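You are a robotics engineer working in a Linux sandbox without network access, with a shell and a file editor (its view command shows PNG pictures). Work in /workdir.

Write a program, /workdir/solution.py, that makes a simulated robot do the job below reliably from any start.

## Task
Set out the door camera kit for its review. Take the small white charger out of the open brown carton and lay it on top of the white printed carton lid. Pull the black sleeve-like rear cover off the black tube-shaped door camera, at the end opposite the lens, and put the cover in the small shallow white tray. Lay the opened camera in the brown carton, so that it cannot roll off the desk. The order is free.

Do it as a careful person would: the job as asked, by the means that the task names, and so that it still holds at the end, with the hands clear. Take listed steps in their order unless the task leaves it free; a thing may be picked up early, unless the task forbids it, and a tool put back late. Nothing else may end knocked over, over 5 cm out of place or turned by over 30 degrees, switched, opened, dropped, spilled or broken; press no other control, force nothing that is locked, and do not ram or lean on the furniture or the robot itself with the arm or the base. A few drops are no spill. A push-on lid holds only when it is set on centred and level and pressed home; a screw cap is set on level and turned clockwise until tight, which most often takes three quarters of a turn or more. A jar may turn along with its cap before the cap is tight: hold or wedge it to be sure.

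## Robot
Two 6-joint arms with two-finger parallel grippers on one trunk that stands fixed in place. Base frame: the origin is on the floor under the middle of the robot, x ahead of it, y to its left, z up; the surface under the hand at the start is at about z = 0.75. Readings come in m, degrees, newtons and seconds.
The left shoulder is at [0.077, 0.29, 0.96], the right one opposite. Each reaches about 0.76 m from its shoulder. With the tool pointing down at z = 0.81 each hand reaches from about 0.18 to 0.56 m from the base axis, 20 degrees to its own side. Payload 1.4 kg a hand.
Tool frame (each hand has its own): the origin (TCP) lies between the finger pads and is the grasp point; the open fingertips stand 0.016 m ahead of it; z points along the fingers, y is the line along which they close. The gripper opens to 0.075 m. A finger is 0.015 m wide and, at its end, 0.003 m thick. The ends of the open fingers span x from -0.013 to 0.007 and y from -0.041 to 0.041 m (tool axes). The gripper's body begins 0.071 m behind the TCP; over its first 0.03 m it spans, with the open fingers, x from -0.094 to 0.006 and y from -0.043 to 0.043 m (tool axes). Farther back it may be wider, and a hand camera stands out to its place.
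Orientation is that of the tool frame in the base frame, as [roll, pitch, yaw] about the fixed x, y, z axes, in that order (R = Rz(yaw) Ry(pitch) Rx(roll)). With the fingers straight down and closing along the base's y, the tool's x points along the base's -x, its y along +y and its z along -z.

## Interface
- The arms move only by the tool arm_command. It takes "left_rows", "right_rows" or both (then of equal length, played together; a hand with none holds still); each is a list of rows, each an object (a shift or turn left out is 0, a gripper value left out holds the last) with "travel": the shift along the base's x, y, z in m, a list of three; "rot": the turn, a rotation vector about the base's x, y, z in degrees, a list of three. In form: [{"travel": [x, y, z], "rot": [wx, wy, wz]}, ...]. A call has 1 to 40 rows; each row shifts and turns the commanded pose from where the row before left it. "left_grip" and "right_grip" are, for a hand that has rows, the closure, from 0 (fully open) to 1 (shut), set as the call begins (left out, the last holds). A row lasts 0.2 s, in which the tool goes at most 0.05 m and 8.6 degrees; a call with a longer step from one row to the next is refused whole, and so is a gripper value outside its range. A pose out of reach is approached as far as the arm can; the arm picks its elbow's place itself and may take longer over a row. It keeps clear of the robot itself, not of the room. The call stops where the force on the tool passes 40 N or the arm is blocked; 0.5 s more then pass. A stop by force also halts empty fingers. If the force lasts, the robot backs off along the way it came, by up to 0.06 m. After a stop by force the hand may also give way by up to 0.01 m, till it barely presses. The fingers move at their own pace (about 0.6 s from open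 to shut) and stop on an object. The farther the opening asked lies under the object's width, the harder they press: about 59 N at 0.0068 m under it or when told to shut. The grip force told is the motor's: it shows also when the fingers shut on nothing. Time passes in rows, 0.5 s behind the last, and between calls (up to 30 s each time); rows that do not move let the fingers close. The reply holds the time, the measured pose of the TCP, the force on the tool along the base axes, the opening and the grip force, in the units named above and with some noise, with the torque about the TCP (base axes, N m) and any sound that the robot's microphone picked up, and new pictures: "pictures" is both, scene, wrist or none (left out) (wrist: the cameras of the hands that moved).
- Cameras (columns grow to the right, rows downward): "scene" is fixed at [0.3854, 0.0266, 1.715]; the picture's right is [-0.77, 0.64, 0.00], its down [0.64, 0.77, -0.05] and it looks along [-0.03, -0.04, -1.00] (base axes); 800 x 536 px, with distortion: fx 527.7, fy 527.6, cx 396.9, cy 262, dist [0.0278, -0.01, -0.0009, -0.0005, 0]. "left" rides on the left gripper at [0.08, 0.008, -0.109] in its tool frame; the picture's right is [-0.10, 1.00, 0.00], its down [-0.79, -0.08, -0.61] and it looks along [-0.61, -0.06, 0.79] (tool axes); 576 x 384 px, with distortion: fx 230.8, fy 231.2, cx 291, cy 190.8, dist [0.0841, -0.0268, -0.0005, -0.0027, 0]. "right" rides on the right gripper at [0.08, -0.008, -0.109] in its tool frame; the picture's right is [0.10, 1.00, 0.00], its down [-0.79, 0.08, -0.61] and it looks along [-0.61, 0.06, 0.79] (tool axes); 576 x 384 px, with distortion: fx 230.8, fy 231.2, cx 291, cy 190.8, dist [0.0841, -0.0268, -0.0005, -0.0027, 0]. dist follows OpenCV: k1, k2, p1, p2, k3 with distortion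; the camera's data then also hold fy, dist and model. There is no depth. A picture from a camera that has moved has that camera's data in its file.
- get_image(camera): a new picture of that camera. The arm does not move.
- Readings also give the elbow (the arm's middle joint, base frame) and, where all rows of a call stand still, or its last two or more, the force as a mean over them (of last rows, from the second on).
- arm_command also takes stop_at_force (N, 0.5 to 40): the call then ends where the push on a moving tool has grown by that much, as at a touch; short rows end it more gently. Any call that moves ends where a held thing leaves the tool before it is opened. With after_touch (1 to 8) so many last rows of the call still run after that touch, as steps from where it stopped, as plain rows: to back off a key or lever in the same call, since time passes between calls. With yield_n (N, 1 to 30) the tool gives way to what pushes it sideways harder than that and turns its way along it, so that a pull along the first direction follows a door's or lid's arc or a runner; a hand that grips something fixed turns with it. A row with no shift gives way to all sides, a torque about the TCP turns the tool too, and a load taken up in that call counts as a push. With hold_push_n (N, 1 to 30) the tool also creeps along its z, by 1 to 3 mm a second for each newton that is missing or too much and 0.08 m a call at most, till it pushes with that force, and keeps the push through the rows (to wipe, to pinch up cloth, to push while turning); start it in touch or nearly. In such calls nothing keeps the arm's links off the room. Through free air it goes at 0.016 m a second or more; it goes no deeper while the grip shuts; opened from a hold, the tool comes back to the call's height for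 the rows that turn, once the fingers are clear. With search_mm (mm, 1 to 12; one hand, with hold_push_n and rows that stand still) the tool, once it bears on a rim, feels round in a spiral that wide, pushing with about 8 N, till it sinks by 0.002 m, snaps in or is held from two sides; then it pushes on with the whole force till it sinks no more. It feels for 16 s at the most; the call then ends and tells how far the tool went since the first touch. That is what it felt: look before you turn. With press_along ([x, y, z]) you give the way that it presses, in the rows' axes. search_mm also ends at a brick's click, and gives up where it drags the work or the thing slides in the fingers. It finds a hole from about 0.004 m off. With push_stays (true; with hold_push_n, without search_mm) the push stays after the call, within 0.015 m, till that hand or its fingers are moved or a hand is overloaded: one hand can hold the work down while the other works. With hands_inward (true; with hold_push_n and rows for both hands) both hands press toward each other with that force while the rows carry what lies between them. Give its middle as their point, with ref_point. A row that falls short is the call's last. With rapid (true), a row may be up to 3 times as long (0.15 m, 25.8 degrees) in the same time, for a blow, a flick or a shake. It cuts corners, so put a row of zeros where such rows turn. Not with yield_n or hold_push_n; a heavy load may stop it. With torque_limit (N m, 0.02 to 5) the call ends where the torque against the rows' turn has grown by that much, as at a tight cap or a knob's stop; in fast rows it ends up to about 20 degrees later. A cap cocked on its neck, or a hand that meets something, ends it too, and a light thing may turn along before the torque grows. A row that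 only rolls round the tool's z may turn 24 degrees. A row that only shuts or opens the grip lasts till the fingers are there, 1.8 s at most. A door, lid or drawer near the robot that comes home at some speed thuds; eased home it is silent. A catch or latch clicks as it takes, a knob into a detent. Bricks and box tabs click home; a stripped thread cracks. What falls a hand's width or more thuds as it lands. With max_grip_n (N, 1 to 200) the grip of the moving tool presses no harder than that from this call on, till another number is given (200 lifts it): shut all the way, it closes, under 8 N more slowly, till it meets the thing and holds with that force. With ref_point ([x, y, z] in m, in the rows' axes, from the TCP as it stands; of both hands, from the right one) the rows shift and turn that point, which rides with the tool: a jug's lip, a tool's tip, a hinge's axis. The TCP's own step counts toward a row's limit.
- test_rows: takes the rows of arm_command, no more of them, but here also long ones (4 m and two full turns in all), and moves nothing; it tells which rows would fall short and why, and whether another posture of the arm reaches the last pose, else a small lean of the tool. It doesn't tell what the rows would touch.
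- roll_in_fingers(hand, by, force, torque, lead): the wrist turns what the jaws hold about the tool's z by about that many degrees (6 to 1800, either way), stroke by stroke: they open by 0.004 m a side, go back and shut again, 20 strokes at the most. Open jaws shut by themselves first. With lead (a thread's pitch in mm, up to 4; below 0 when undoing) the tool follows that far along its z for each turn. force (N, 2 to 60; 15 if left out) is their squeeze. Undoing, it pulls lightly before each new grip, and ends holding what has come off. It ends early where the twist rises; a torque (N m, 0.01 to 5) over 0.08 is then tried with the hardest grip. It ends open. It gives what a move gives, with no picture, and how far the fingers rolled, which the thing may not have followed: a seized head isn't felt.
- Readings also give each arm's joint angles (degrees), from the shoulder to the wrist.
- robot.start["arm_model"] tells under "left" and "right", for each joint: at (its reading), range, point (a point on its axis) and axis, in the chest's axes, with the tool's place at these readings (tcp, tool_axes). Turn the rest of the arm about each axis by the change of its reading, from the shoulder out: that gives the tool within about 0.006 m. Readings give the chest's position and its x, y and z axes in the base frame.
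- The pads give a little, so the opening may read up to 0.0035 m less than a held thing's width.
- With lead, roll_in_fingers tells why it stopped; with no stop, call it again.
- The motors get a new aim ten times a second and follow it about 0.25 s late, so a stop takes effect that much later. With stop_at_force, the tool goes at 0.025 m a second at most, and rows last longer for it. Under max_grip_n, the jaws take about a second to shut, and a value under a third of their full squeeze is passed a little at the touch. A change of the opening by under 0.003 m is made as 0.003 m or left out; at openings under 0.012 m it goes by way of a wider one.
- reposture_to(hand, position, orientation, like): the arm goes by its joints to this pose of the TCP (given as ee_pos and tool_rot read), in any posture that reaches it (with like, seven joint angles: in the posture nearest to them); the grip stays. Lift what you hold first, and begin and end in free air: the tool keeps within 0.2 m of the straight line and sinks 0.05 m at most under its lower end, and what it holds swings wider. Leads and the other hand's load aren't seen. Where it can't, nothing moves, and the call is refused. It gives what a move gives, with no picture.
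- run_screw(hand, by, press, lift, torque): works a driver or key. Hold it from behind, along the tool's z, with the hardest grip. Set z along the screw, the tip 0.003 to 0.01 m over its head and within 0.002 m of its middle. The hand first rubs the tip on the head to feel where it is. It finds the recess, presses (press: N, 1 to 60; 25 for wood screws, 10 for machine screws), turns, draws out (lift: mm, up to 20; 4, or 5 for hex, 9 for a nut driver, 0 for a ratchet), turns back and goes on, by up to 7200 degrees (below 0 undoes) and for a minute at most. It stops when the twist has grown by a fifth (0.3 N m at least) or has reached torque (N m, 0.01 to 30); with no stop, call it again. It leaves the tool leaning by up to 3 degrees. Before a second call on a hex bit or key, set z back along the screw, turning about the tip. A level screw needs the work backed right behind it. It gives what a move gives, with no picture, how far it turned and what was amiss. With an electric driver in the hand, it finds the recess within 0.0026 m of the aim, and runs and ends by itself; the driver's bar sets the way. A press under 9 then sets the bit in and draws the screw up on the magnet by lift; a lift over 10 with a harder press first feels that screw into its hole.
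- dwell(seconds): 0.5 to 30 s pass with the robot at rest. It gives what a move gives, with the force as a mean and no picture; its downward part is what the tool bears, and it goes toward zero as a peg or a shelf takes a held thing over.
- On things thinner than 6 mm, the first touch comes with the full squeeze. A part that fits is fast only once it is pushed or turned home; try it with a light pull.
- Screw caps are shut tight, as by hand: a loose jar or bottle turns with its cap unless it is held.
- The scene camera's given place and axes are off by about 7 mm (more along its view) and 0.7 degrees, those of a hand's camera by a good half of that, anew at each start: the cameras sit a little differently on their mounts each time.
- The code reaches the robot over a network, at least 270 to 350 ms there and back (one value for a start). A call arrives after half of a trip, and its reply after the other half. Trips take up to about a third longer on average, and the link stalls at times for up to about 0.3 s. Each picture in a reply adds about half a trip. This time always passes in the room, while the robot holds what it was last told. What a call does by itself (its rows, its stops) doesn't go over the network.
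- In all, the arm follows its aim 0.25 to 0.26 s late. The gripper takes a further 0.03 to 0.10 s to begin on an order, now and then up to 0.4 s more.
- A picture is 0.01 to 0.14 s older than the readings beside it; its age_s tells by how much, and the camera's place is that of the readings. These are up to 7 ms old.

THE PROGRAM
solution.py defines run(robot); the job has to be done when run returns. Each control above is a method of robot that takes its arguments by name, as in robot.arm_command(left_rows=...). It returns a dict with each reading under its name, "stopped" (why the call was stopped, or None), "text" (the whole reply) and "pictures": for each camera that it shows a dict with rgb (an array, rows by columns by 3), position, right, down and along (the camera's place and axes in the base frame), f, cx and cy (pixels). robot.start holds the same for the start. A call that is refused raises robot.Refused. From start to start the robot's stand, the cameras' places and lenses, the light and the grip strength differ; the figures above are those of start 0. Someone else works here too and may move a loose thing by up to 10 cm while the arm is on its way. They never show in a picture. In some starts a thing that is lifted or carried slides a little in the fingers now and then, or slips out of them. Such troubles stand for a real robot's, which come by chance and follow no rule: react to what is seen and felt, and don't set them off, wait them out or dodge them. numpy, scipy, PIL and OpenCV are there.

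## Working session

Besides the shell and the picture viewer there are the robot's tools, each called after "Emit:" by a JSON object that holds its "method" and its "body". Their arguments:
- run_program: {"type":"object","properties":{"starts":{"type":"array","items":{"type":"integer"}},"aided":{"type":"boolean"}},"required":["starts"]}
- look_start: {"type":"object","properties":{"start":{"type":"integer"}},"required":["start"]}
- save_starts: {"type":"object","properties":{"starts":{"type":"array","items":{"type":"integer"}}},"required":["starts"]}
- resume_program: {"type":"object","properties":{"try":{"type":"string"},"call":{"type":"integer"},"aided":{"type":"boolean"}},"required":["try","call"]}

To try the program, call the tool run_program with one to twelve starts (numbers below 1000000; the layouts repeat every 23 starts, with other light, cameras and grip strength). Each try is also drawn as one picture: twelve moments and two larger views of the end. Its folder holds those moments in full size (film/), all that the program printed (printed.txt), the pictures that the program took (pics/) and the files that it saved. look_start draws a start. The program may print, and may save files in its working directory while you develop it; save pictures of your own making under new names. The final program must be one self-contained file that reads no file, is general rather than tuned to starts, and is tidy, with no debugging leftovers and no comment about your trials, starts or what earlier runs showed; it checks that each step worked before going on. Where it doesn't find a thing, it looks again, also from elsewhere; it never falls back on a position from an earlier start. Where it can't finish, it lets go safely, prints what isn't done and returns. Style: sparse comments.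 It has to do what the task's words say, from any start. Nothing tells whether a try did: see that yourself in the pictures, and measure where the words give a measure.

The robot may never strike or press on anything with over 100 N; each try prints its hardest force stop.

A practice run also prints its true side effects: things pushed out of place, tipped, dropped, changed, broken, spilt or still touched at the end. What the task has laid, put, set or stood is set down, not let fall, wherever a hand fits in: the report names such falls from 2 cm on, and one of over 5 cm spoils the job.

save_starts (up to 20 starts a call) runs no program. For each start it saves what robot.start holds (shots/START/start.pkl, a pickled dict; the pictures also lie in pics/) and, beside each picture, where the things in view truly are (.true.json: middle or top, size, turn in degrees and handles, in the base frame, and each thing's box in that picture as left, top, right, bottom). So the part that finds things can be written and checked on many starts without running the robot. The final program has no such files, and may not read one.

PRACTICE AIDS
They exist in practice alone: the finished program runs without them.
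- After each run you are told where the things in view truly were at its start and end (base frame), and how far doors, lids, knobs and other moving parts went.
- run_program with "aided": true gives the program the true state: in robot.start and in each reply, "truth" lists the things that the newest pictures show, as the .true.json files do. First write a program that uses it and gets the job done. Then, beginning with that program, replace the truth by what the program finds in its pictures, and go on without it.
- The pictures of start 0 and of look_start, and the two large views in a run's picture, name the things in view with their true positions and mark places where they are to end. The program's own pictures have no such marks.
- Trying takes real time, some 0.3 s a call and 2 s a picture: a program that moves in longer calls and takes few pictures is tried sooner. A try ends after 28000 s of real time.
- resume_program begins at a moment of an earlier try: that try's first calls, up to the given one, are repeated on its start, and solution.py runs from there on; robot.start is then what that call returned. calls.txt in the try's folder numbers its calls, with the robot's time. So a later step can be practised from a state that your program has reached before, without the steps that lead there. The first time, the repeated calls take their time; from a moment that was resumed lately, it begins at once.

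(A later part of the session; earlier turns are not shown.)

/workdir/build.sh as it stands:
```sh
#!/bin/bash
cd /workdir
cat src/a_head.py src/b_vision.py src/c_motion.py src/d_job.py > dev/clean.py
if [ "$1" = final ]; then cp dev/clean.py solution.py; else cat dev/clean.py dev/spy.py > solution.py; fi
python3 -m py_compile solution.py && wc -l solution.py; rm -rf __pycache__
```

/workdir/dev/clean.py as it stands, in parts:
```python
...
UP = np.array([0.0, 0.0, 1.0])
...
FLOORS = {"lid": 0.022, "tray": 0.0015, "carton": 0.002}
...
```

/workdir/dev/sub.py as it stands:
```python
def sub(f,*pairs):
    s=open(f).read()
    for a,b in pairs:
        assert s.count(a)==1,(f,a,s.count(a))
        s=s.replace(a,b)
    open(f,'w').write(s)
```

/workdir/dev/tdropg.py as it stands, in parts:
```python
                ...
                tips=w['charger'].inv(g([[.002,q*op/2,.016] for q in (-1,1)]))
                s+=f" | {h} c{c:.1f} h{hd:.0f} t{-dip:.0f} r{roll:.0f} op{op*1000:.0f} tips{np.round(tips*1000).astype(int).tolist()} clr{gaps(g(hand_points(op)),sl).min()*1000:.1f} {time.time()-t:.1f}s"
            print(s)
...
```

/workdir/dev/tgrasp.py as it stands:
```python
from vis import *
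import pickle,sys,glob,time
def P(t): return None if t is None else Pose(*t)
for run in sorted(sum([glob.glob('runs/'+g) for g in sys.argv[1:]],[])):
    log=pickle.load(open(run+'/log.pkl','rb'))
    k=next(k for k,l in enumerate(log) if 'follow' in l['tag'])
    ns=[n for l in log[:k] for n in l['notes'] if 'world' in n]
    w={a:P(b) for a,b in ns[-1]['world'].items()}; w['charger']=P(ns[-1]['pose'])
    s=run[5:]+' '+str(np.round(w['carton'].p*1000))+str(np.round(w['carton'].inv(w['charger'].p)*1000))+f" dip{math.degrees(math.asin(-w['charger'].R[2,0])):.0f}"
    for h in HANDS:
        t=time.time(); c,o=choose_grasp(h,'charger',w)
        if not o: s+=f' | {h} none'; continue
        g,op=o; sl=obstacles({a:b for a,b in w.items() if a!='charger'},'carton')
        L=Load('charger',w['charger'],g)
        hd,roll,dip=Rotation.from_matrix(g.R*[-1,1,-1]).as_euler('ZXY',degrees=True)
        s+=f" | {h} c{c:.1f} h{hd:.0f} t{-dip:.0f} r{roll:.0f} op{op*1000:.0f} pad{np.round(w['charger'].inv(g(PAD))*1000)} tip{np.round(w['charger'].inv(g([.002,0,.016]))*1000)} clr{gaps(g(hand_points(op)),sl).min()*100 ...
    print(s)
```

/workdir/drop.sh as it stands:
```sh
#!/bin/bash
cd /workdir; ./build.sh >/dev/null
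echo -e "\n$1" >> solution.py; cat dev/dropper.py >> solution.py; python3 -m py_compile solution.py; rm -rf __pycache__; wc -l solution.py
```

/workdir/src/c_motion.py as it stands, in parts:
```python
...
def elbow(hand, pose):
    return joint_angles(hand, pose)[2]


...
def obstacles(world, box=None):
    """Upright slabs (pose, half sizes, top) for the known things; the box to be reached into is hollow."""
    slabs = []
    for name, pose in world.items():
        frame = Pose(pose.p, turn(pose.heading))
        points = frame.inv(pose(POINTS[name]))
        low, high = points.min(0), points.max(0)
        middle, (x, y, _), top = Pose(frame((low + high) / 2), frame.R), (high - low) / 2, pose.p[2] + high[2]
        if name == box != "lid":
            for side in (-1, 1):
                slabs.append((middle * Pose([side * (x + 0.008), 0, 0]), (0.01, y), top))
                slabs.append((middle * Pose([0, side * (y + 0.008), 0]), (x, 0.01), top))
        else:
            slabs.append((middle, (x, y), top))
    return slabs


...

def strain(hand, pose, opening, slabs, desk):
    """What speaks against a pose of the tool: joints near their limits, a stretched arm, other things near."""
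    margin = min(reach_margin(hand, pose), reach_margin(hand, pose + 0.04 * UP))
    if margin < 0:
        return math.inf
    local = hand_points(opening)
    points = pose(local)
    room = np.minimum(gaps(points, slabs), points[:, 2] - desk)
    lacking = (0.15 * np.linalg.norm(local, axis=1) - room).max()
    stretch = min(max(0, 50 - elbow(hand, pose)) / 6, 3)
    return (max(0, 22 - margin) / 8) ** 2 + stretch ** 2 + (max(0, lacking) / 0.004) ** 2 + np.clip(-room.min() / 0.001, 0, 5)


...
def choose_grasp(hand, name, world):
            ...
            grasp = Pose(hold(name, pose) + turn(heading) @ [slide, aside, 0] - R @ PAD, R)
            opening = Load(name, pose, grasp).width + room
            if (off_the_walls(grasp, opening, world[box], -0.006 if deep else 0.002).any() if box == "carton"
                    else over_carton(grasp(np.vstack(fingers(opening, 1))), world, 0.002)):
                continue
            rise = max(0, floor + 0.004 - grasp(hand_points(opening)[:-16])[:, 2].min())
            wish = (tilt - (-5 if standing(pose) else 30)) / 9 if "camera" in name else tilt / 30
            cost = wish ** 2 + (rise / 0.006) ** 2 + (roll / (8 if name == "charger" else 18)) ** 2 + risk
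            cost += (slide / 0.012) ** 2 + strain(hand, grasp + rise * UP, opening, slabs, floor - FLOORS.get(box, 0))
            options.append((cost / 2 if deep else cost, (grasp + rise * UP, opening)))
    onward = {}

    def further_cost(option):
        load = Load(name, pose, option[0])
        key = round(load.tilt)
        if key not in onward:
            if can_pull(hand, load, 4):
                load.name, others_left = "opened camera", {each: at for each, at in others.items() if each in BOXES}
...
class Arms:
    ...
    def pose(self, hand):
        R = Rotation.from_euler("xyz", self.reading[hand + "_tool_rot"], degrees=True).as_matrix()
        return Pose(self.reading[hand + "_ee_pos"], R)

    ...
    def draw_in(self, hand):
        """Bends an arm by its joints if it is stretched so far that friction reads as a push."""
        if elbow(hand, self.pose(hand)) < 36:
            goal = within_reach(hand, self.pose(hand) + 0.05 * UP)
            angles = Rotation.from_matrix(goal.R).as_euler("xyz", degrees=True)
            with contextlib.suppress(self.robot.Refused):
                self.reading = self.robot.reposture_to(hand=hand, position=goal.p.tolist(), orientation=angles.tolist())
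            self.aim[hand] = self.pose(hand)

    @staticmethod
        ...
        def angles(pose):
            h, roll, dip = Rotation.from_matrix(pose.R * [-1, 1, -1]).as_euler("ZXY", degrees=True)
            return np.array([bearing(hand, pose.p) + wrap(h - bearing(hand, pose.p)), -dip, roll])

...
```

```bash
cd /workdir; cat > /tmp/e.py <<'EOF'
from sub import sub
sub('src/c_motion.py',
('def strain(hand, pose, opening, slabs, desk):', 'def strain(hand, pose, opening, slabs, desk, care=1.0):'),
('''    stretch = min(max(0, 50 - elbow(hand, pose)) / 6, 3)
    return (max(0, 22 - margin) / 8) ** 2 + stretch ** 2 + (max(0, lacking) / 0.004) ** 2 + np.clip(-room.min() / 0.001, 0, 5)
''','''    crowding = (max(0, lacking) / 0.004) ** 2 + np.clip(-room.min() / 0.001, 0, 5)
    stretch = np.clip((46 - elbow(hand, pose + 0.055 * UP)) / 4.5, 0, 3.7)
    return (max(0, 22 - margin) / 8) ** 2 + stretch ** 2 + care * crowding
'''),
('''            cost += (slide / 0.012) ** 2 + strain(hand, grasp + rise * UP, opening, slabs, floor - FLOORS.get(box, 0))
            options.append((cost / 2 if deep else cost, (grasp + rise * UP, opening)))''',
'''            cost += strain(hand, grasp + rise * UP, opening, slabs, floor - FLOORS.get(box, 0), 0.6 if deep else 1.0)
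            options.append((cost + (slide / 0.012) ** 2, (grasp + rise * UP, opening)))'''))
sub('dev/tdropg.py',('op{op*1000:.0f} tips{np.round(tips*1000).astype(int).tolist()}','op{op*1000:.0f} e{elbow(h,g+.055*UP):.0f}'))
sub('dev/tgrasp.py',('op{op*1000:.0f} ','op{op*1000:.0f} e{elbow(h,g+.055*UP):.0f} '))
EOF
PYTHONPATH=dev python3 /tmp/e.py; export OMP_NUM_THREADS=1; (python3 dev/tdropg.py '030_*' 2>&1 | cut -c1-150) > /tmp/a.txt & python3 dev/tdropg.py '032_*' 2>&1 | cut -c1-150; wait; cat /tmp/a.txt;  python3 dev/tgrasp.py '027_*' '028_*' | cut -c1-170
```

```text
032_3:20 carton [-23.   8.  15.] | left c6.9 h-57 t10 r-0 op55 e49 clr-0.2 0.8s | right c28.8 h-57 t10 r22 op55 e41 clr-4.2 0.9s
032_3:85 carton [28. -9. -7.] | left c17.3 h25 t20 r0 op68 e47 clr-9.9 0.7s | right c21.8 h25 t45 r0 op68 e58 clr-9.5 0.5s
032_3:119 carton [-33.  -6.  17.] | left c7.0 h-13 t25 r-6 op39 e73 clr-0.0 0.6s | right c17.2 h-13 t30 r6 op39 e39 clr-2.3 0.7s
032_47:20 carton [-29.  16.  21.] | left c17.9 h13 t-0 r0 op39 e42 clr-5.3 0.6s | right c23.3 h13 t45 r0 op39 e46 clr-9.2 0.6s
032_47:34 carton [-29.  -1.  16.] | left c7.6 h22 t5 r0 op55 e59 clr-1.1 1.0s | right c16.6 h22 t40 r0 op68 e51 clr-8.9 1.1s
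032_47:51 carton [-13.   4.  16.] | left c5.6 h-28 t5 r0 op68 e55 clr-1.8 1.2s | right none
032_60:18 carton [-27.   6.  16.] | left c13.7 h14 t5 r0 op68 e53 clr-9.7 1.3s | right c18.0 h14 t50 r0 op68 e56 clr-9.8 1.0s
032_60:35 None [102. 104.   7.] | left c1.5 h-30 t-0 r0 op68 e46 clr13.7 1.0s | right none
032_60:51 carton [-23.   7.  16.] | left c7.2 h-27 t-0 r0 op55 e47 clr-1.0 1.0s | right none
032_61:20 carton [-6.  8. 11.] | left c2.2 h-43 t10 r0 op68 e47 clr5.6 1.1s | right none
032_61:37 carton [-29.   5.  15.] | left c8.3 h-61 t10 r0 op55 e46 clr1.3 1.4s | right none
032_61:53 carton [-28.   2.  15.] | left c13.7 h-5 t10 r0 op68 e53 clr-9.1 0.8s | right none
032_62:20 carton [-31.  -4.  16.] | left c13.8 h-12 t5 r-6 op55 e53 clr-3.4 1.2s | right c26.1 h-12 t50 r13 op68 e44 clr-9.9 0.8s
032_62:36 carton [ 8.  7. 12.] | left c12.9 h78 t-0 r0 op68 e49 clr-9.0 1.9s | right none
032_62:53 carton [-12. -14.  27.] | left c22.8 h58 t5 r-6 op55 e62 clr-5.1 1.6s | right none
032_63:18 carton [15. -0.  5.] | left c4.7 h-40 t10 r6 op68 e49 clr5.6 1.1s | right none
032_63:33 carton [-44.  18.  34.] | left c29.7 h-43 t5 r22 op55 e68 clr-7.4 0.8s | right none
032_63:88 carton [ 1. -1. 15.] | left c7.0 h-9 t10 r0 op68 e50 clr-2.2 1.1s | right none
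032_65:19 carton [-36.  12.  16.] | left c12.9 h-47 t10 r-6 op55 e43 clr-2.0 0.7s | right none
032_65:35 lid [-289.  -25.   -2.] | left c10.7 h-16 t-0 r0 op68 e65 clr-3.8 1.1s | right c10.7 h-16 t-0 r0 op68 e71 clr-3.8 0.8s
032_66:18 carton [-33.  14.  17.] | left c10.0 h-48 t5 r0 op55 e48 clr-1.8 0.8s | right none
032_66:35 carton [-3. 10.  8.] | left c14.7 h46 t15 r0 op68 e45 clr-9.6 0.7s | right none
032_66:53 carton [-43. -18.  20.] | left c24.4 h-24 t40 r6 op39 e105 clr-9.0 0.3s | right none
030_3:20 carton [-22.   6.  15.] | left c8.2 h-36 t10 r0 op55 e45 clr1.1 1.3s | right c28.6 h144 t-5 r-22 op55 e46 clr-4.2 1.1s
030_3:34 carton [-28.  -8.  15.] | left c13.8 h-3 t10 r-6 op55 e47 clr-4.8 1.1s | right c16.4 h-3 t35 r0 op68 e48 clr-9.1 0.7s
030_3:50 carton [-28.   2.  17.] | left c13.7 h-13 t10 r0 op68 e51 clr-9.4 0.8s | right c16.4 h-13 t35 r0 op68 e46 clr-9.8 0.6s
030_47:22 carton [-15.  27.  15.] | left c19.6 h49 t-10 r-6 op55 e53 clr-10.0 1.1s | right none
030_47:89 carton [-24.  27.  22.] | left c26.9 h-26 t10 r-13 op39 e47 clr-9.4 0.3s | right none
030_47:103 carton [-23.  31.  20.] | left none | right none
030_60:20 carton [-27.  12.  17.] | left c10.9 h45 t-0 r0 op55 e49 clr-2.6 2.1s | right c19.6 h45 t45 r0 op68 e53 clr-9.6 0.7s
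030_60:34 carton [12.  7. 17.] | left c6.5 h-24 t5 r6 op68 e43 clr-0.4 0.9s | right none
030_60:48 carton [-15.   2.  15.] | left c5.2 h-24 t5 r0 op55 e49 clr2.5 1.3s | right none
030_61:18 carton [-13.  10.  10.] | left c3.1 h-45 t5 r0 op68 e45 clr2.1 1.7s | right none
030_61:79 carton [ -1. -11.  12.] | left c9.2 h85 t15 r-6 op55 e45 clr0.4 1.8s | right none
030_61:95 carton [-11.   2.  12.] | left c10.7 h62 t25 r0 op55 e51 clr-2.1 1.9s | right none
030_62:20 carton [-50.  -4.  20.] | left c23.2 h-54 t20 r6 op39 e88 clr-8.4 0.5s | right none
030_62:34 carton [-28.  -7.  13.] | left c8.2 h-59 t5 r-6 op55 e54 clr0.6 1.8s | right none
030_63:20 carton [-8.  3. 11.] | left c12.7 h13 t15 r6 op55 e42 clr-0.6 1.4s | right none
030_63:36 None [-272.  -22.   19.] | left c4.0 h-44 t-0 r0 op68 e64 clr1.2 1.9s | right c3.9 h-44 t-0 r0 op68 e78 clr1.2 2.7s
030_65:19 carton [-42.   3.  13.] | left c18.6 h-41 t10 r0 op55 e50 clr-9.9 0.5s | right none
030_66:18 carton [-36.  13.  18.] | left c10.7 h-50 t10 r-6 op55 e48 clr-0.3 0.9s | right none
030_66:55 carton [-19.  -4.  16.] | left c6.4 h-45 t10 r0 op55 e45 clr0.7 0.9s | right none
030_66:69 carton [ -5. -10.   9.] | left c9.2 h-1 t15 r0 op55 e51 clr-1.3 0.8s | right none
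027_start12079 [545. 169. 747.][-1. 16. 28.] dip59 | left c1.1 h-46 t10 r0 op68 e56 pad[-12.   0.   3.] tip[-2.  0. -7.] clr8.9 1.9s | right none
027_start2069 [585. 206. 750.][ 0. 17. 30.] dip61 | left c1.4 h-43 t15 r0 op68 e47 pad[-12.   0.   3.] tip[-1. -0. -5.] clr6.6 2.0s | right none
027_start6073 [552. 167. 751.][-1. 16. 28.] dip61 | left c1.1 h-47 t10 r0 op68 e51 pad[-12.   0.   3.] tip[-2. -0. -6.] clr8.2 2.0s | right none
028_start3 [549.  92. 754.][ 1. 16. 29.] dip59 | left c1.2 h-46 t15 r0 op68 e50 pad[-12.   0.   3.] tip[-1. -0. -6.] clr7.3 1.1s | right none
028_start60 [546. 177. 746.][-0. 18. 31.] dip63 | left c1.0 h-43 t5 r0 op68 e46 pad[-12.   0.   4.] tip[-2. -0. -7.] clr8.1 2.0s | right none
028_start61 [584. 206. 750.][ 1. 16. 29.] dip60 | left c1.3 h-43 t15 r0 op68 e47 pad[-12.  -0.   3.] tip[-1.  0. -6.] clr7.5 2.2s | right none
028_start63 [586. 210. 747.][ 1. 15. 27.] dip59 | left c1.2 h-43 t15 r0 op68 e46 pad[-12.  -0.   3.] tip[-1. -0. -6.] clr7.9 1.3s | right none
```

```bash
cd /workdir; cat > /tmp/e.py <<'EOF'
from sub import sub
sub('src/c_motion.py',
('''side * (x + 0.008), 0, 0]), (0.01, y), top))''','''side * (x + 0.018), 0, 0]), (0.02, y), top))'''),
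('''side * (y + 0.008), 0]), (x, 0.01), top))''','''side * (y + 0.018), 0]), (x + 0.02, 0.02), top))'''),
('0.6 if deep else 1.0','0.5 if deep else 1.0'),
('''            with contextlib.suppress(self.robot.Refused):
                self.reading = self.robot.reposture_to(hand=hand, position=goal.p.tolist(), orientation=angles.tolist())
            self.aim[hand] = self.pose(hand)
''','''            with contextlib.suppress(self.robot.Refused):
                self.reading = self.robot.reposture_to(hand=hand, position=goal.p.tolist(), orientation=angles.tolist())
                self.aim[hand] = self.aim[hand] if self.reading["stopped"] else goal
'''))
EOF
PYTHONPATH=dev python3 /tmp/e.py; export OMP_NUM_THREADS=1; (python3 dev/tdropg.py '030_*' 2>&1 | cut -c1-150) > /tmp/a.txt & python3 dev/tdropg.py '032_*' 2>&1 | cut -c1-150; wait; cat /tmp/a.txt;  python3 dev/tgrasp.py '028_*' | cut -c1-170
```

```text
032_3:20 carton [-23.   8.  15.] | left c6.6 h-57 t10 r-0 op55 e49 clr-0.2 1.4s | right c27.5 h-57 t10 r22 op55 e41 clr-4.2 0.9s
032_3:85 carton [28. -9. -7.] | left c18.4 h25 t20 r-6 op55 e60 clr-7.4 0.7s | right none
032_3:119 carton [-33.  -6.  17.] | left c7.0 h-13 t25 r-6 op39 e73 clr-0.0 0.9s | right c17.2 h-13 t30 r6 op39 e39 clr-2.3 0.6s
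032_47:20 carton [-29.  16.  21.] | left c17.9 h13 t-0 r0 op39 e42 clr-5.3 0.4s | right none
032_47:34 carton [-29.  -1.  16.] | left c7.1 h22 t5 r0 op55 e59 clr-1.1 1.0s | right c17.4 h22 t35 r6 op68 e43 clr-8.5 0.8s
032_47:51 carton [-13.   4.  16.] | left c4.9 h-28 t5 r0 op68 e55 clr-1.8 1.0s | right none
032_60:18 carton [-27.   6.  16.] | left c12.8 h14 t-0 r-6 op55 e47 clr-3.7 1.1s | right c25.3 h14 t45 r0 op55 e41 clr-14.7 0.8s
032_60:35 None [102. 104.   7.] | left c1.5 h-30 t-0 r0 op68 e46 clr13.7 0.8s | right none
032_60:51 carton [-23.   7.  16.] | left c6.7 h-27 t-0 r0 op55 e47 clr-1.0 1.0s | right none
032_61:20 carton [-6.  8. 11.] | left c2.2 h-43 t10 r0 op68 e47 clr5.6 1.0s | right none
032_61:37 carton [-29.   5.  15.] | left c8.0 h-61 t10 r0 op55 e46 clr1.3 1.0s | right none
032_61:53 carton [-28.   2.  15.] | left c13.6 h-5 t10 r-6 op55 e52 clr-5.5 1.1s | right none
032_62:20 carton [-31.  -4.  16.] | left c12.9 h-12 t5 r-6 op55 e53 clr-3.4 1.2s | right none
032_62:36 carton [ 8.  7. 12.] | left c12.2 h-102 t-5 r0 op55 e49 clr-7.2 1.3s | right none
032_62:53 carton [-12. -14.  27.] | left c22.8 h58 t5 r-6 op55 e62 clr-5.1 1.2s | right none
032_63:18 carton [15. -0.  5.] | left c4.6 h-40 t15 r0 op68 e53 clr0.2 1.1s | right none
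032_63:33 carton [-44.  18.  34.] | left c29.7 h-43 t5 r22 op55 e68 clr-7.4 0.7s | right none
032_63:88 carton [ 1. -1. 15.] | left c6.1 h-9 t10 r0 op68 e50 clr-2.2 0.9s | right none
032_65:19 carton [-36.  12.  16.] | left c12.1 h-47 t10 r0 op55 e55 clr-3.9 1.1s | right none
032_65:35 lid [-289.  -25.   -2.] | left c10.7 h-16 t-0 r0 op68 e65 clr-3.8 1.0s | right c10.7 h-16 t-0 r0 op68 e71 clr-3.8 0.8s
032_66:18 carton [-33.  14.  17.] | left c9.4 h-48 t5 r0 op55 e48 clr-1.8 1.3s | right none
032_66:35 carton [-3. 10.  8.] | left c14.6 h46 t15 r0 op55 e41 clr-3.7 0.7s | right none
032_66:53 carton [-43. -18.  20.] | left none | right none
030_3:20 carton [-22.   6.  15.] | left c8.0 h-36 t10 r0 op55 e45 clr1.1 0.9s | right c27.4 h144 t-0 r-22 op55 e43 clr-4.3 0.9s
030_3:34 carton [-28.  -8.  15.] | left c12.7 h-3 t10 r-6 op55 e47 clr-4.8 0.8s | right c20.4 h-3 t35 r0 op55 e44 clr-12.1 0.7s
030_3:50 carton [-28.   2.  17.] | left c13.1 h-13 t10 r-6 op55 e55 clr-5.4 0.8s | right c19.4 h-13 t30 r6 op55 e46 clr-7.4 0.7s
030_47:22 carton [-15.  27.  15.] | left c24.5 h49 t20 r-6 op55 e81 clr-13.8 0.5s | right none
030_47:89 carton [-24.  27.  22.] | left none | right none
030_47:103 carton [-23.  31.  20.] | left none | right none
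030_60:20 carton [-27.  12.  17.] | left c10.1 h45 t-0 r0 op55 e49 clr-2.6 1.8s | right c20.2 h45 t40 r0 op55 e45 clr-9.5 0.5s
030_60:34 carton [12.  7. 17.] | left c6.2 h-24 t5 r6 op68 e43 clr-0.4 0.9s | right none
030_60:48 carton [-15.   2.  15.] | left c5.0 h-24 t5 r0 op68 e52 clr-1.7 0.9s | right none
030_61:18 carton [-13.  10.  10.] | left c2.8 h-45 t5 r0 op68 e45 clr2.1 0.9s | right none
030_61:79 carton [ -1. -11.  12.] | left c8.9 h85 t15 r-6 op55 e45 clr0.4 1.3s | right none
030_61:95 carton [-11.   2.  12.] | left c9.9 h62 t25 r0 op55 e51 clr-2.1 1.3s | right none
030_62:20 carton [-50.  -4.  20.] | left c23.2 h-54 t20 r6 op39 e88 clr-8.4 0.5s | right none
030_62:34 carton [-28.  -7.  13.] | left c7.9 h-59 t5 r-6 op55 e54 clr0.6 1.2s | right none
030_63:20 carton [-8.  3. 11.] | left c12.3 h13 t15 r6 op55 e42 clr-0.6 0.8s | right none
030_63:36 None [-272.  -22.   19.] | left c4.0 h-44 t-0 r0 op68 e64 clr1.2 1.0s | right c3.9 h-44 t-0 r0 op68 e78 clr1.2 2.3s
030_65:19 carton [-42.   3.  13.] | left c18.4 h-41 t15 r-6 op55 e51 clr-8.8 0.5s | right none
030_66:18 carton [-36.  13.  18.] | left c10.4 h-50 t10 r-6 op55 e48 clr-0.3 1.0s | right none
030_66:55 carton [-19.  -4.  16.] | left c6.1 h-45 t10 r0 op68 e45 clr-2.2 1.3s | right none
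030_66:69 carton [ -5. -10.   9.] | left c8.5 h-1 t15 r0 op55 e51 clr-1.3 1.2s | right none
028_start3 [549.  92. 754.][ 1. 16. 29.] dip59 | left c1.2 h-46 t15 r0 op68 e50 pad[-12.   0.   3.] tip[-1. -0. -6.] clr7.3 1.9s | right none
028_start60 [546. 177. 746.][-0. 18. 31.] dip63 | left c1.0 h-43 t5 r0 op68 e46 pad[-12.   0.   4.] tip[-2. -0. -7.] clr8.1 2.1s | right none
028_start61 [584. 206. 750.][ 1. 16. 29.] dip60 | left c1.3 h-43 t15 r0 op68 e47 pad[-12.  -0.   3.] tip[-1.  0. -6.] clr7.5 1.7s | right none
028_start63 [586. 210. 747.][ 1. 15. 27.] dip59 | left c1.2 h-43 t15 r0 op68 e46 pad[-12.  -0.   3.] tip[-1. -0. -6.] clr7.9 1.3s | right none
```

```bash
cd /workdir; ./drop.sh "SEED=3; DROPS=3; WHAT='charger'; SKIP=['camera']; XR=(-0.02,0.04); YR=(-0.008,0.02); LOWER=0.03"
```

```text
1385 solution.py
```

Emit:
{"method": "run_program", "body": {"starts": [3,65,0,64], "aided": true}}

```text
start 3: the program ran to its end; ended at 268 s after 111 calls; force stops 0; side effects: none; picture: runs/033_start3/film.png
truly, at the start (base frame, m): usb charger middle [0.539, 0.111, 0.779], turned -135.0 degrees; carton lid middle [0.29, -0.106, 0.761], turned -135.0 degrees; door camera middle [0.467, -0.018, 0.767], turned 131.0 degrees; camera carton middle [0.551, 0.1, 0.775], turned -135.0 degrees; fisheye lens middle [0.437, -0.047, 0.765], turned -19.0 degrees; focus ring middle [0.444, -0.04, 0.765], turned to 60.0 degrees (shut 0.0, open 120.0); camera antenna middle [0.441, -0.026, 0.757], turned to 0.9 degrees (shut 0.0, open 90.0); rear cover middle [0.485, -0.002, 0.769], turned 131.0 degrees; parts tray middle [0.587, -0.134, 0.755], turned -135.0 degrees; usb cable middle [0.651, -0.251, 0.755]; twist tie middle [0.659, -0.252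, 0.756]; power bank middle [0.294, -0.514, 0.761], turned -65.0 degrees
truly, at the end (base frame, m): usb charger middle [0.283, -0.117, 0.791], turned 47.0 degrees; carton lid middle [0.29, -0.106, 0.761], turned -135.0 degrees; door camera middle [0.467, -0.018, 0.767], turned 131.0 degrees; camera carton middle [0.543, 0.07, 0.775], turned -128.0 degrees; power bank button middle [0.277, -0.537, 0.773], slid to -0.0 (shut 0.0, open 0.002); power bank middle [0.294, -0.514, 0.761], turned -65.0 degrees; mains switch middle [0.301, -0.731, 0.795], turned to -11.0 degrees (shut -11.0, open 11.0); caution sign middle [0.569, -0.56, 0.81], turned 179.0 degrees; pen middle [0.141, -0.764, 0.755], turned -115.0 degrees; back leaf middle [0.568, -0.59, 0.81], turned to 28.0 degrees (shut 0.0, open 28.0); stubby screwdriver middle [0.191, -0.856, 0.766], turned -25.0 degrees
truly, parts that move: focus ring turns from 0 (shut) to 120 (open) degrees: 60 at the start, 60 to 60 on the way, 60 at the end; camera antenna turns from 0 (shut) to 90 (open) degrees: 0.9 at the start, 0.9 to 0.9 on the way, 0.9 at the end; back leaf turns from 0 (shut) to 28 (open) degrees: 28 at the start, 28 to 28 on the way, 28 at the end; left mouse button turns from 0 (shut) to 2 (open) degrees: -0 at the start, -0 to -0 on the way, -0 at the end; scroll wheel turns from 0 (shut) to 360 (open) degrees: -0 at the start, -0 to -0 on the way, -0 at the end; right mouse button turns from 0 (shut) to 2 (open) degrees: -0 at the start, -0 to -0 on the way, -0 at the end; down arrow key slides from 0 (shut) to 2 (open) mm: -0 at the start, -0 to -0 on the way, -0 at the end; left arrow key slides from 0 (shut) to 2 (open) mm: -0 at the start, -0 to -0 on the way, -0 at the end
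[16] Looking again: DROPPED.
[32] Looking again: DROPPED.
[49] Looking again: the fingers did not get round the charger.
[70] Looking again: DROPPED.
[83] Looking again: the fingers did not get round the charger.
[111] Not done: the camera is not opened.
calls 112 cpu 41

start 65: the program ran to its end; ended at 321 s after 139 calls; force stops 0; side effects: none; picture: runs/033_start65/film.png
truly, at the start (base frame, m): usb charger middle [0.575, 0.217, 0.779], turned -135.0 degrees; carton lid middle [0.325, 0.0, 0.761], turned -135.0 degrees; door camera middle [0.503, 0.088, 0.767], turned 131.0 degrees; camera carton middle [0.586, 0.206, 0.775], turned -135.0 degrees; fisheye lens middle [0.472, 0.059, 0.765], turned -19.0 degrees; focus ring middle [0.479, 0.066, 0.765], turned to 60.0 degrees (shut 0.0, open 120.0); camera antenna middle [0.477, 0.08, 0.757], turned to 0.9 degrees (shut 0.0, open 90.0); rear cover middle [0.52, 0.105, 0.769], turned 131.0 degrees; power bank middle [0.329, -0.408, 0.761], turned -65.0 degrees; parts tray middle [0.622, -0.028, 0.755], turned -135.0 degrees
truly, at the end (base frame, m): usb charger middle [0.33, 0.0, 0.783], turned -47.0 degrees; carton lid middle [0.325, 0.0, 0.761], turned -135.0 degrees; door camera middle [0.503, 0.088, 0.767], turned 131.0 degrees; camera carton middle [0.588, 0.207, 0.775], turned -146.0 degrees; power bank button middle [0.312, -0.431, 0.773], slid to -0.0 (shut 0.0, open 0.002); mains switch middle [0.337, -0.625, 0.795], turned to -11.0 degrees (shut -11.0, open 11.0); power bank middle [0.329, -0.408, 0.761], turned -65.0 degrees; pen middle [0.177, -0.658, 0.755], turned -115.0 degrees; stubby screwdriver middle [0.226, -0.749, 0.766], turned -25.0 degrees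; usb stick middle [0.318, -0.813, 0.754], turned -105.0 degrees; back leaf middle [0.604, -0.484, 0.81], turned to 28.0 degrees (shut 0.0, open 28.0); caution sign middle [0.604, -0.454, 0.81], turned 179.0 degrees
truly, parts that move: focus ring turns from 0 (shut) to 120 (open) degrees: 60 at the start, 60 to 60 on the way, 60 at the end; camera antenna turns from 0 (shut) to 90 (open) degrees: 0.9 at the start, 0.9 to 0.9 on the way, 0.9 at the end; mains switch turns from -11 (shut) to 11 (open) degrees: -11 at the start, -11 to -11 on the way, -11 at the end; back leaf turns from 0 (shut) to 28 (open) degrees: 28 at the start, 28 to 28 on the way, 28 at the end; power bank button slides from 0 (shut) to 2 (open) mm: -0 at the start, -0 to -0 on the way, -0 at the end; left mouse button turns from 0 (shut) to 2 (open) degrees: -0 at the start, -0 to -0 on the way, -0 at the end; right mouse button turns from 0 (shut) to 2 (open) degrees: -0 at the start, -0 to -0 on the way, -0 at the end; scroll wheel turns from 0 (shut) to 360 (open) degrees: -0 at the start, -0 to -0 on the way, -0 at the end
[16] Looking again: DROPPED.
[33] Looking again: DROPPED.
[49] Looking again: DROPPED.
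[67] Looking again: the fingers did not get round the charger.
[82] Looking again: the fingers did not get round the charger.
[102] Looking again: the fingers did not get round the charger.
[139] Not done: the camera is not opened.
calls 140 cpu 46

start 0: the program ran to its end; ended at 217 s after 82 calls; force stops 0; side effects: none; picture: runs/033_start0/film.png
truly, at the start (base frame, m): usb charger middle [0.539, 0.111, 0.779], turned -135.0 degrees; carton lid middle [0.29, -0.106, 0.761], turned -135.0 degrees; door camera middle [0.467, -0.018, 0.767], turned 131.0 degrees; camera carton middle [0.551, 0.1, 0.775], turned -135.0 degrees; fisheye lens middle [0.437, -0.047, 0.765], turned -19.0 degrees; focus ring middle [0.444, -0.04, 0.765], turned to 60.0 degrees (shut 0.0, open 120.0); camera antenna middle [0.441, -0.026, 0.757], turned to 0.9 degrees (shut 0.0, open 90.0); rear cover middle [0.485, -0.002, 0.769], turned 131.0 degrees; parts tray middle [0.587, -0.134, 0.755], turned -135.0 degrees; power bank middle [0.294, -0.514, 0.761], turned -65.0 degrees; usb cable middle [0.651, -0.251, 0.755]
truly, at the end (base frame, m): usb charger middle [0.29, -0.106, 0.783], turned 135.0 degrees; carton lid middle [0.29, -0.106, 0.761], turned -135.0 degrees; door camera middle [0.467, -0.018, 0.767], turned 131.0 degrees; camera carton middle [0.532, 0.117, 0.775], turned -146.0 degrees; power bank button middle [0.277, -0.537, 0.773], slid to -0.0 (shut 0.0, open 0.002); power bank middle [0.294, -0.514, 0.761], turned -65.0 degrees; mains switch middle [0.301, -0.731, 0.795], turned to -11.0 degrees (shut -11.0, open 11.0); pen middle [0.141, -0.764, 0.755], turned -115.0 degrees; caution sign middle [0.569, -0.56, 0.81], turned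 179.0 degrees; back leaf middle [0.568, -0.59, 0.81], turned to 28.0 degrees (shut 0.0, open 28.0); stubby screwdriver middle [0.191, -0.856, 0.766], turned -25.0 degrees
truly, parts that move: focus ring turns from 0 (shut) to 120 (open) degrees: 60 at the start, 60 to 60 on the way, 60 at the end; camera antenna turns from 0 (shut) to 90 (open) degrees: 0.9 at the start, 0.9 to 0.9 on the way, 0.9 at the end; power bank button slides from 0 (shut) to 2 (open) mm: -0 at the start, -0 to -0 on the way, -0 at the end; back leaf turns from 0 (shut) to 28 (open) degrees: 28 at the start, 28 to 28 on the way, 28 at the end; left mouse button turns from 0 (shut) to 2 (open) degrees: -0 at the start, -0 to -0 on the way, -0 at the end; scroll wheel turns from 0 (shut) to 360 (open) degrees: -0 at the start, -0 to -0 on the way, -0 at the end; right mouse button turns from 0 (shut) to 2 (open) degrees: -0 at the start, -0 to -0 on the way, -0 at the end; down arrow key slides from 0 (shut) to 2 (open) mm: -0 at the start, -0 to -0 on the way, -0 at the end
[14] Looking again: DROPPED.
[21] Looking again: the charger does not lie under the hand as expected.
[38] Looking again: DROPPED.
[53] Looking again: the charger slipped out.
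[82] Not done: the camera is not opened.
calls 83 cpu 35

start 64: the program ran to its end; ended at 224 s after 96 calls; force stops 0; side effects: none; picture: runs/033_start64/film.png
truly, at the start (base frame, m): usb charger middle [0.539, 0.182, 0.779], turned -135.0 degrees; carton lid middle [0.29, -0.035, 0.761], turned -135.0 degrees; door camera middle [0.467, 0.052, 0.767], turned 131.0 degrees; camera carton middle [0.551, 0.171, 0.775], turned -135.0 degrees; fisheye lens middle [0.437, 0.023, 0.765], turned -19.0 degrees; focus ring middle [0.444, 0.03, 0.765], turned to 60.0 degrees (shut 0.0, open 120.0); camera antenna middle [0.441, 0.045, 0.757], turned to 0.9 degrees (shut 0.0, open 90.0); rear cover middle [0.485, 0.069, 0.769], turned 131.0 degrees; parts tray middle [0.587, -0.064, 0.755], turned -135.0 degrees
truly, at the end (base frame, m): usb charger middle [0.295, -0.037, 0.783], turned 136.0 degrees; carton lid middle [0.29, -0.035, 0.761], turned -135.0 degrees; door camera middle [0.467, 0.052, 0.767], turned 131.0 degrees; camera carton middle [0.537, 0.181, 0.775], turned -133.0 degrees; power bank button middle [0.277, -0.466, 0.773], slid to -0.0 (shut 0.0, open 0.002); power bank middle [0.294, -0.443, 0.761], turned -65.0 degrees; mains switch middle [0.301, -0.66, 0.795], turned to -11.0 degrees (shut -11.0, open 11.0); pen middle [0.142, -0.693, 0.755], turned -115.0 degrees; stubby screwdriver middle [0.191, -0.785, 0.766], turned -25.0 degrees; caution sign middle [0.569, -0.489, 0.81], turned 179.0 degrees; back leaf middle [0.568, -0.519, 0.81], turned to 28.0 degrees (shut 0.0, open 28.0); usb stick middle [0.283, -0.848, 0.754], turned -105.0 degrees
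truly, parts that move: focus ring turns from 0 (shut) to 120 (open) degrees: 60 at the start, 60 to 60 on the way, 60 at the end; camera antenna turns from 0 (shut) to 90 (open) degrees: 0.9 at the start, 0.9 to 0.9 on the way, 0.9 at the end; mains switch turns from -11 (shut) to 11 (open) degrees: -11 at the start, -11 to -11 on the way, -11 at the end; back leaf turns from 0 (shut) to 28 (open) degrees: 28 at the start, 28 to 28 on the way, 28 at the end; power bank button slides from 0 (shut) to 2 (open) mm: -0 at the start, -0 to -0 on the way, -0 at the end; left mouse button turns from 0 (shut) to 2 (open) degrees: -0 at the start, -0 to -0 on the way, -0 at the end; scroll wheel turns from 0 (shut) to 360 (open) degrees: -0 at the start, -0 to -0 on the way, -0 at the end; right mouse button turns from 0 (shut) to 2 (open) degrees: -0 at the start, -0 to -0 on the way, -0 at the end
[14] Looking again: DROPPED.
[31] Looking again: DROPPED.
[51] Looking again: the fingers did not get round the charger.
[67] Looking again: DROPPED.
[96] Not done: the camera is not opened.
calls 97 cpu 36
```

```bash
cd /workdir; ./build.sh; rm -rf dev/src_031; cp -r src dev/src_034
```

```text
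1354 solution.py
```

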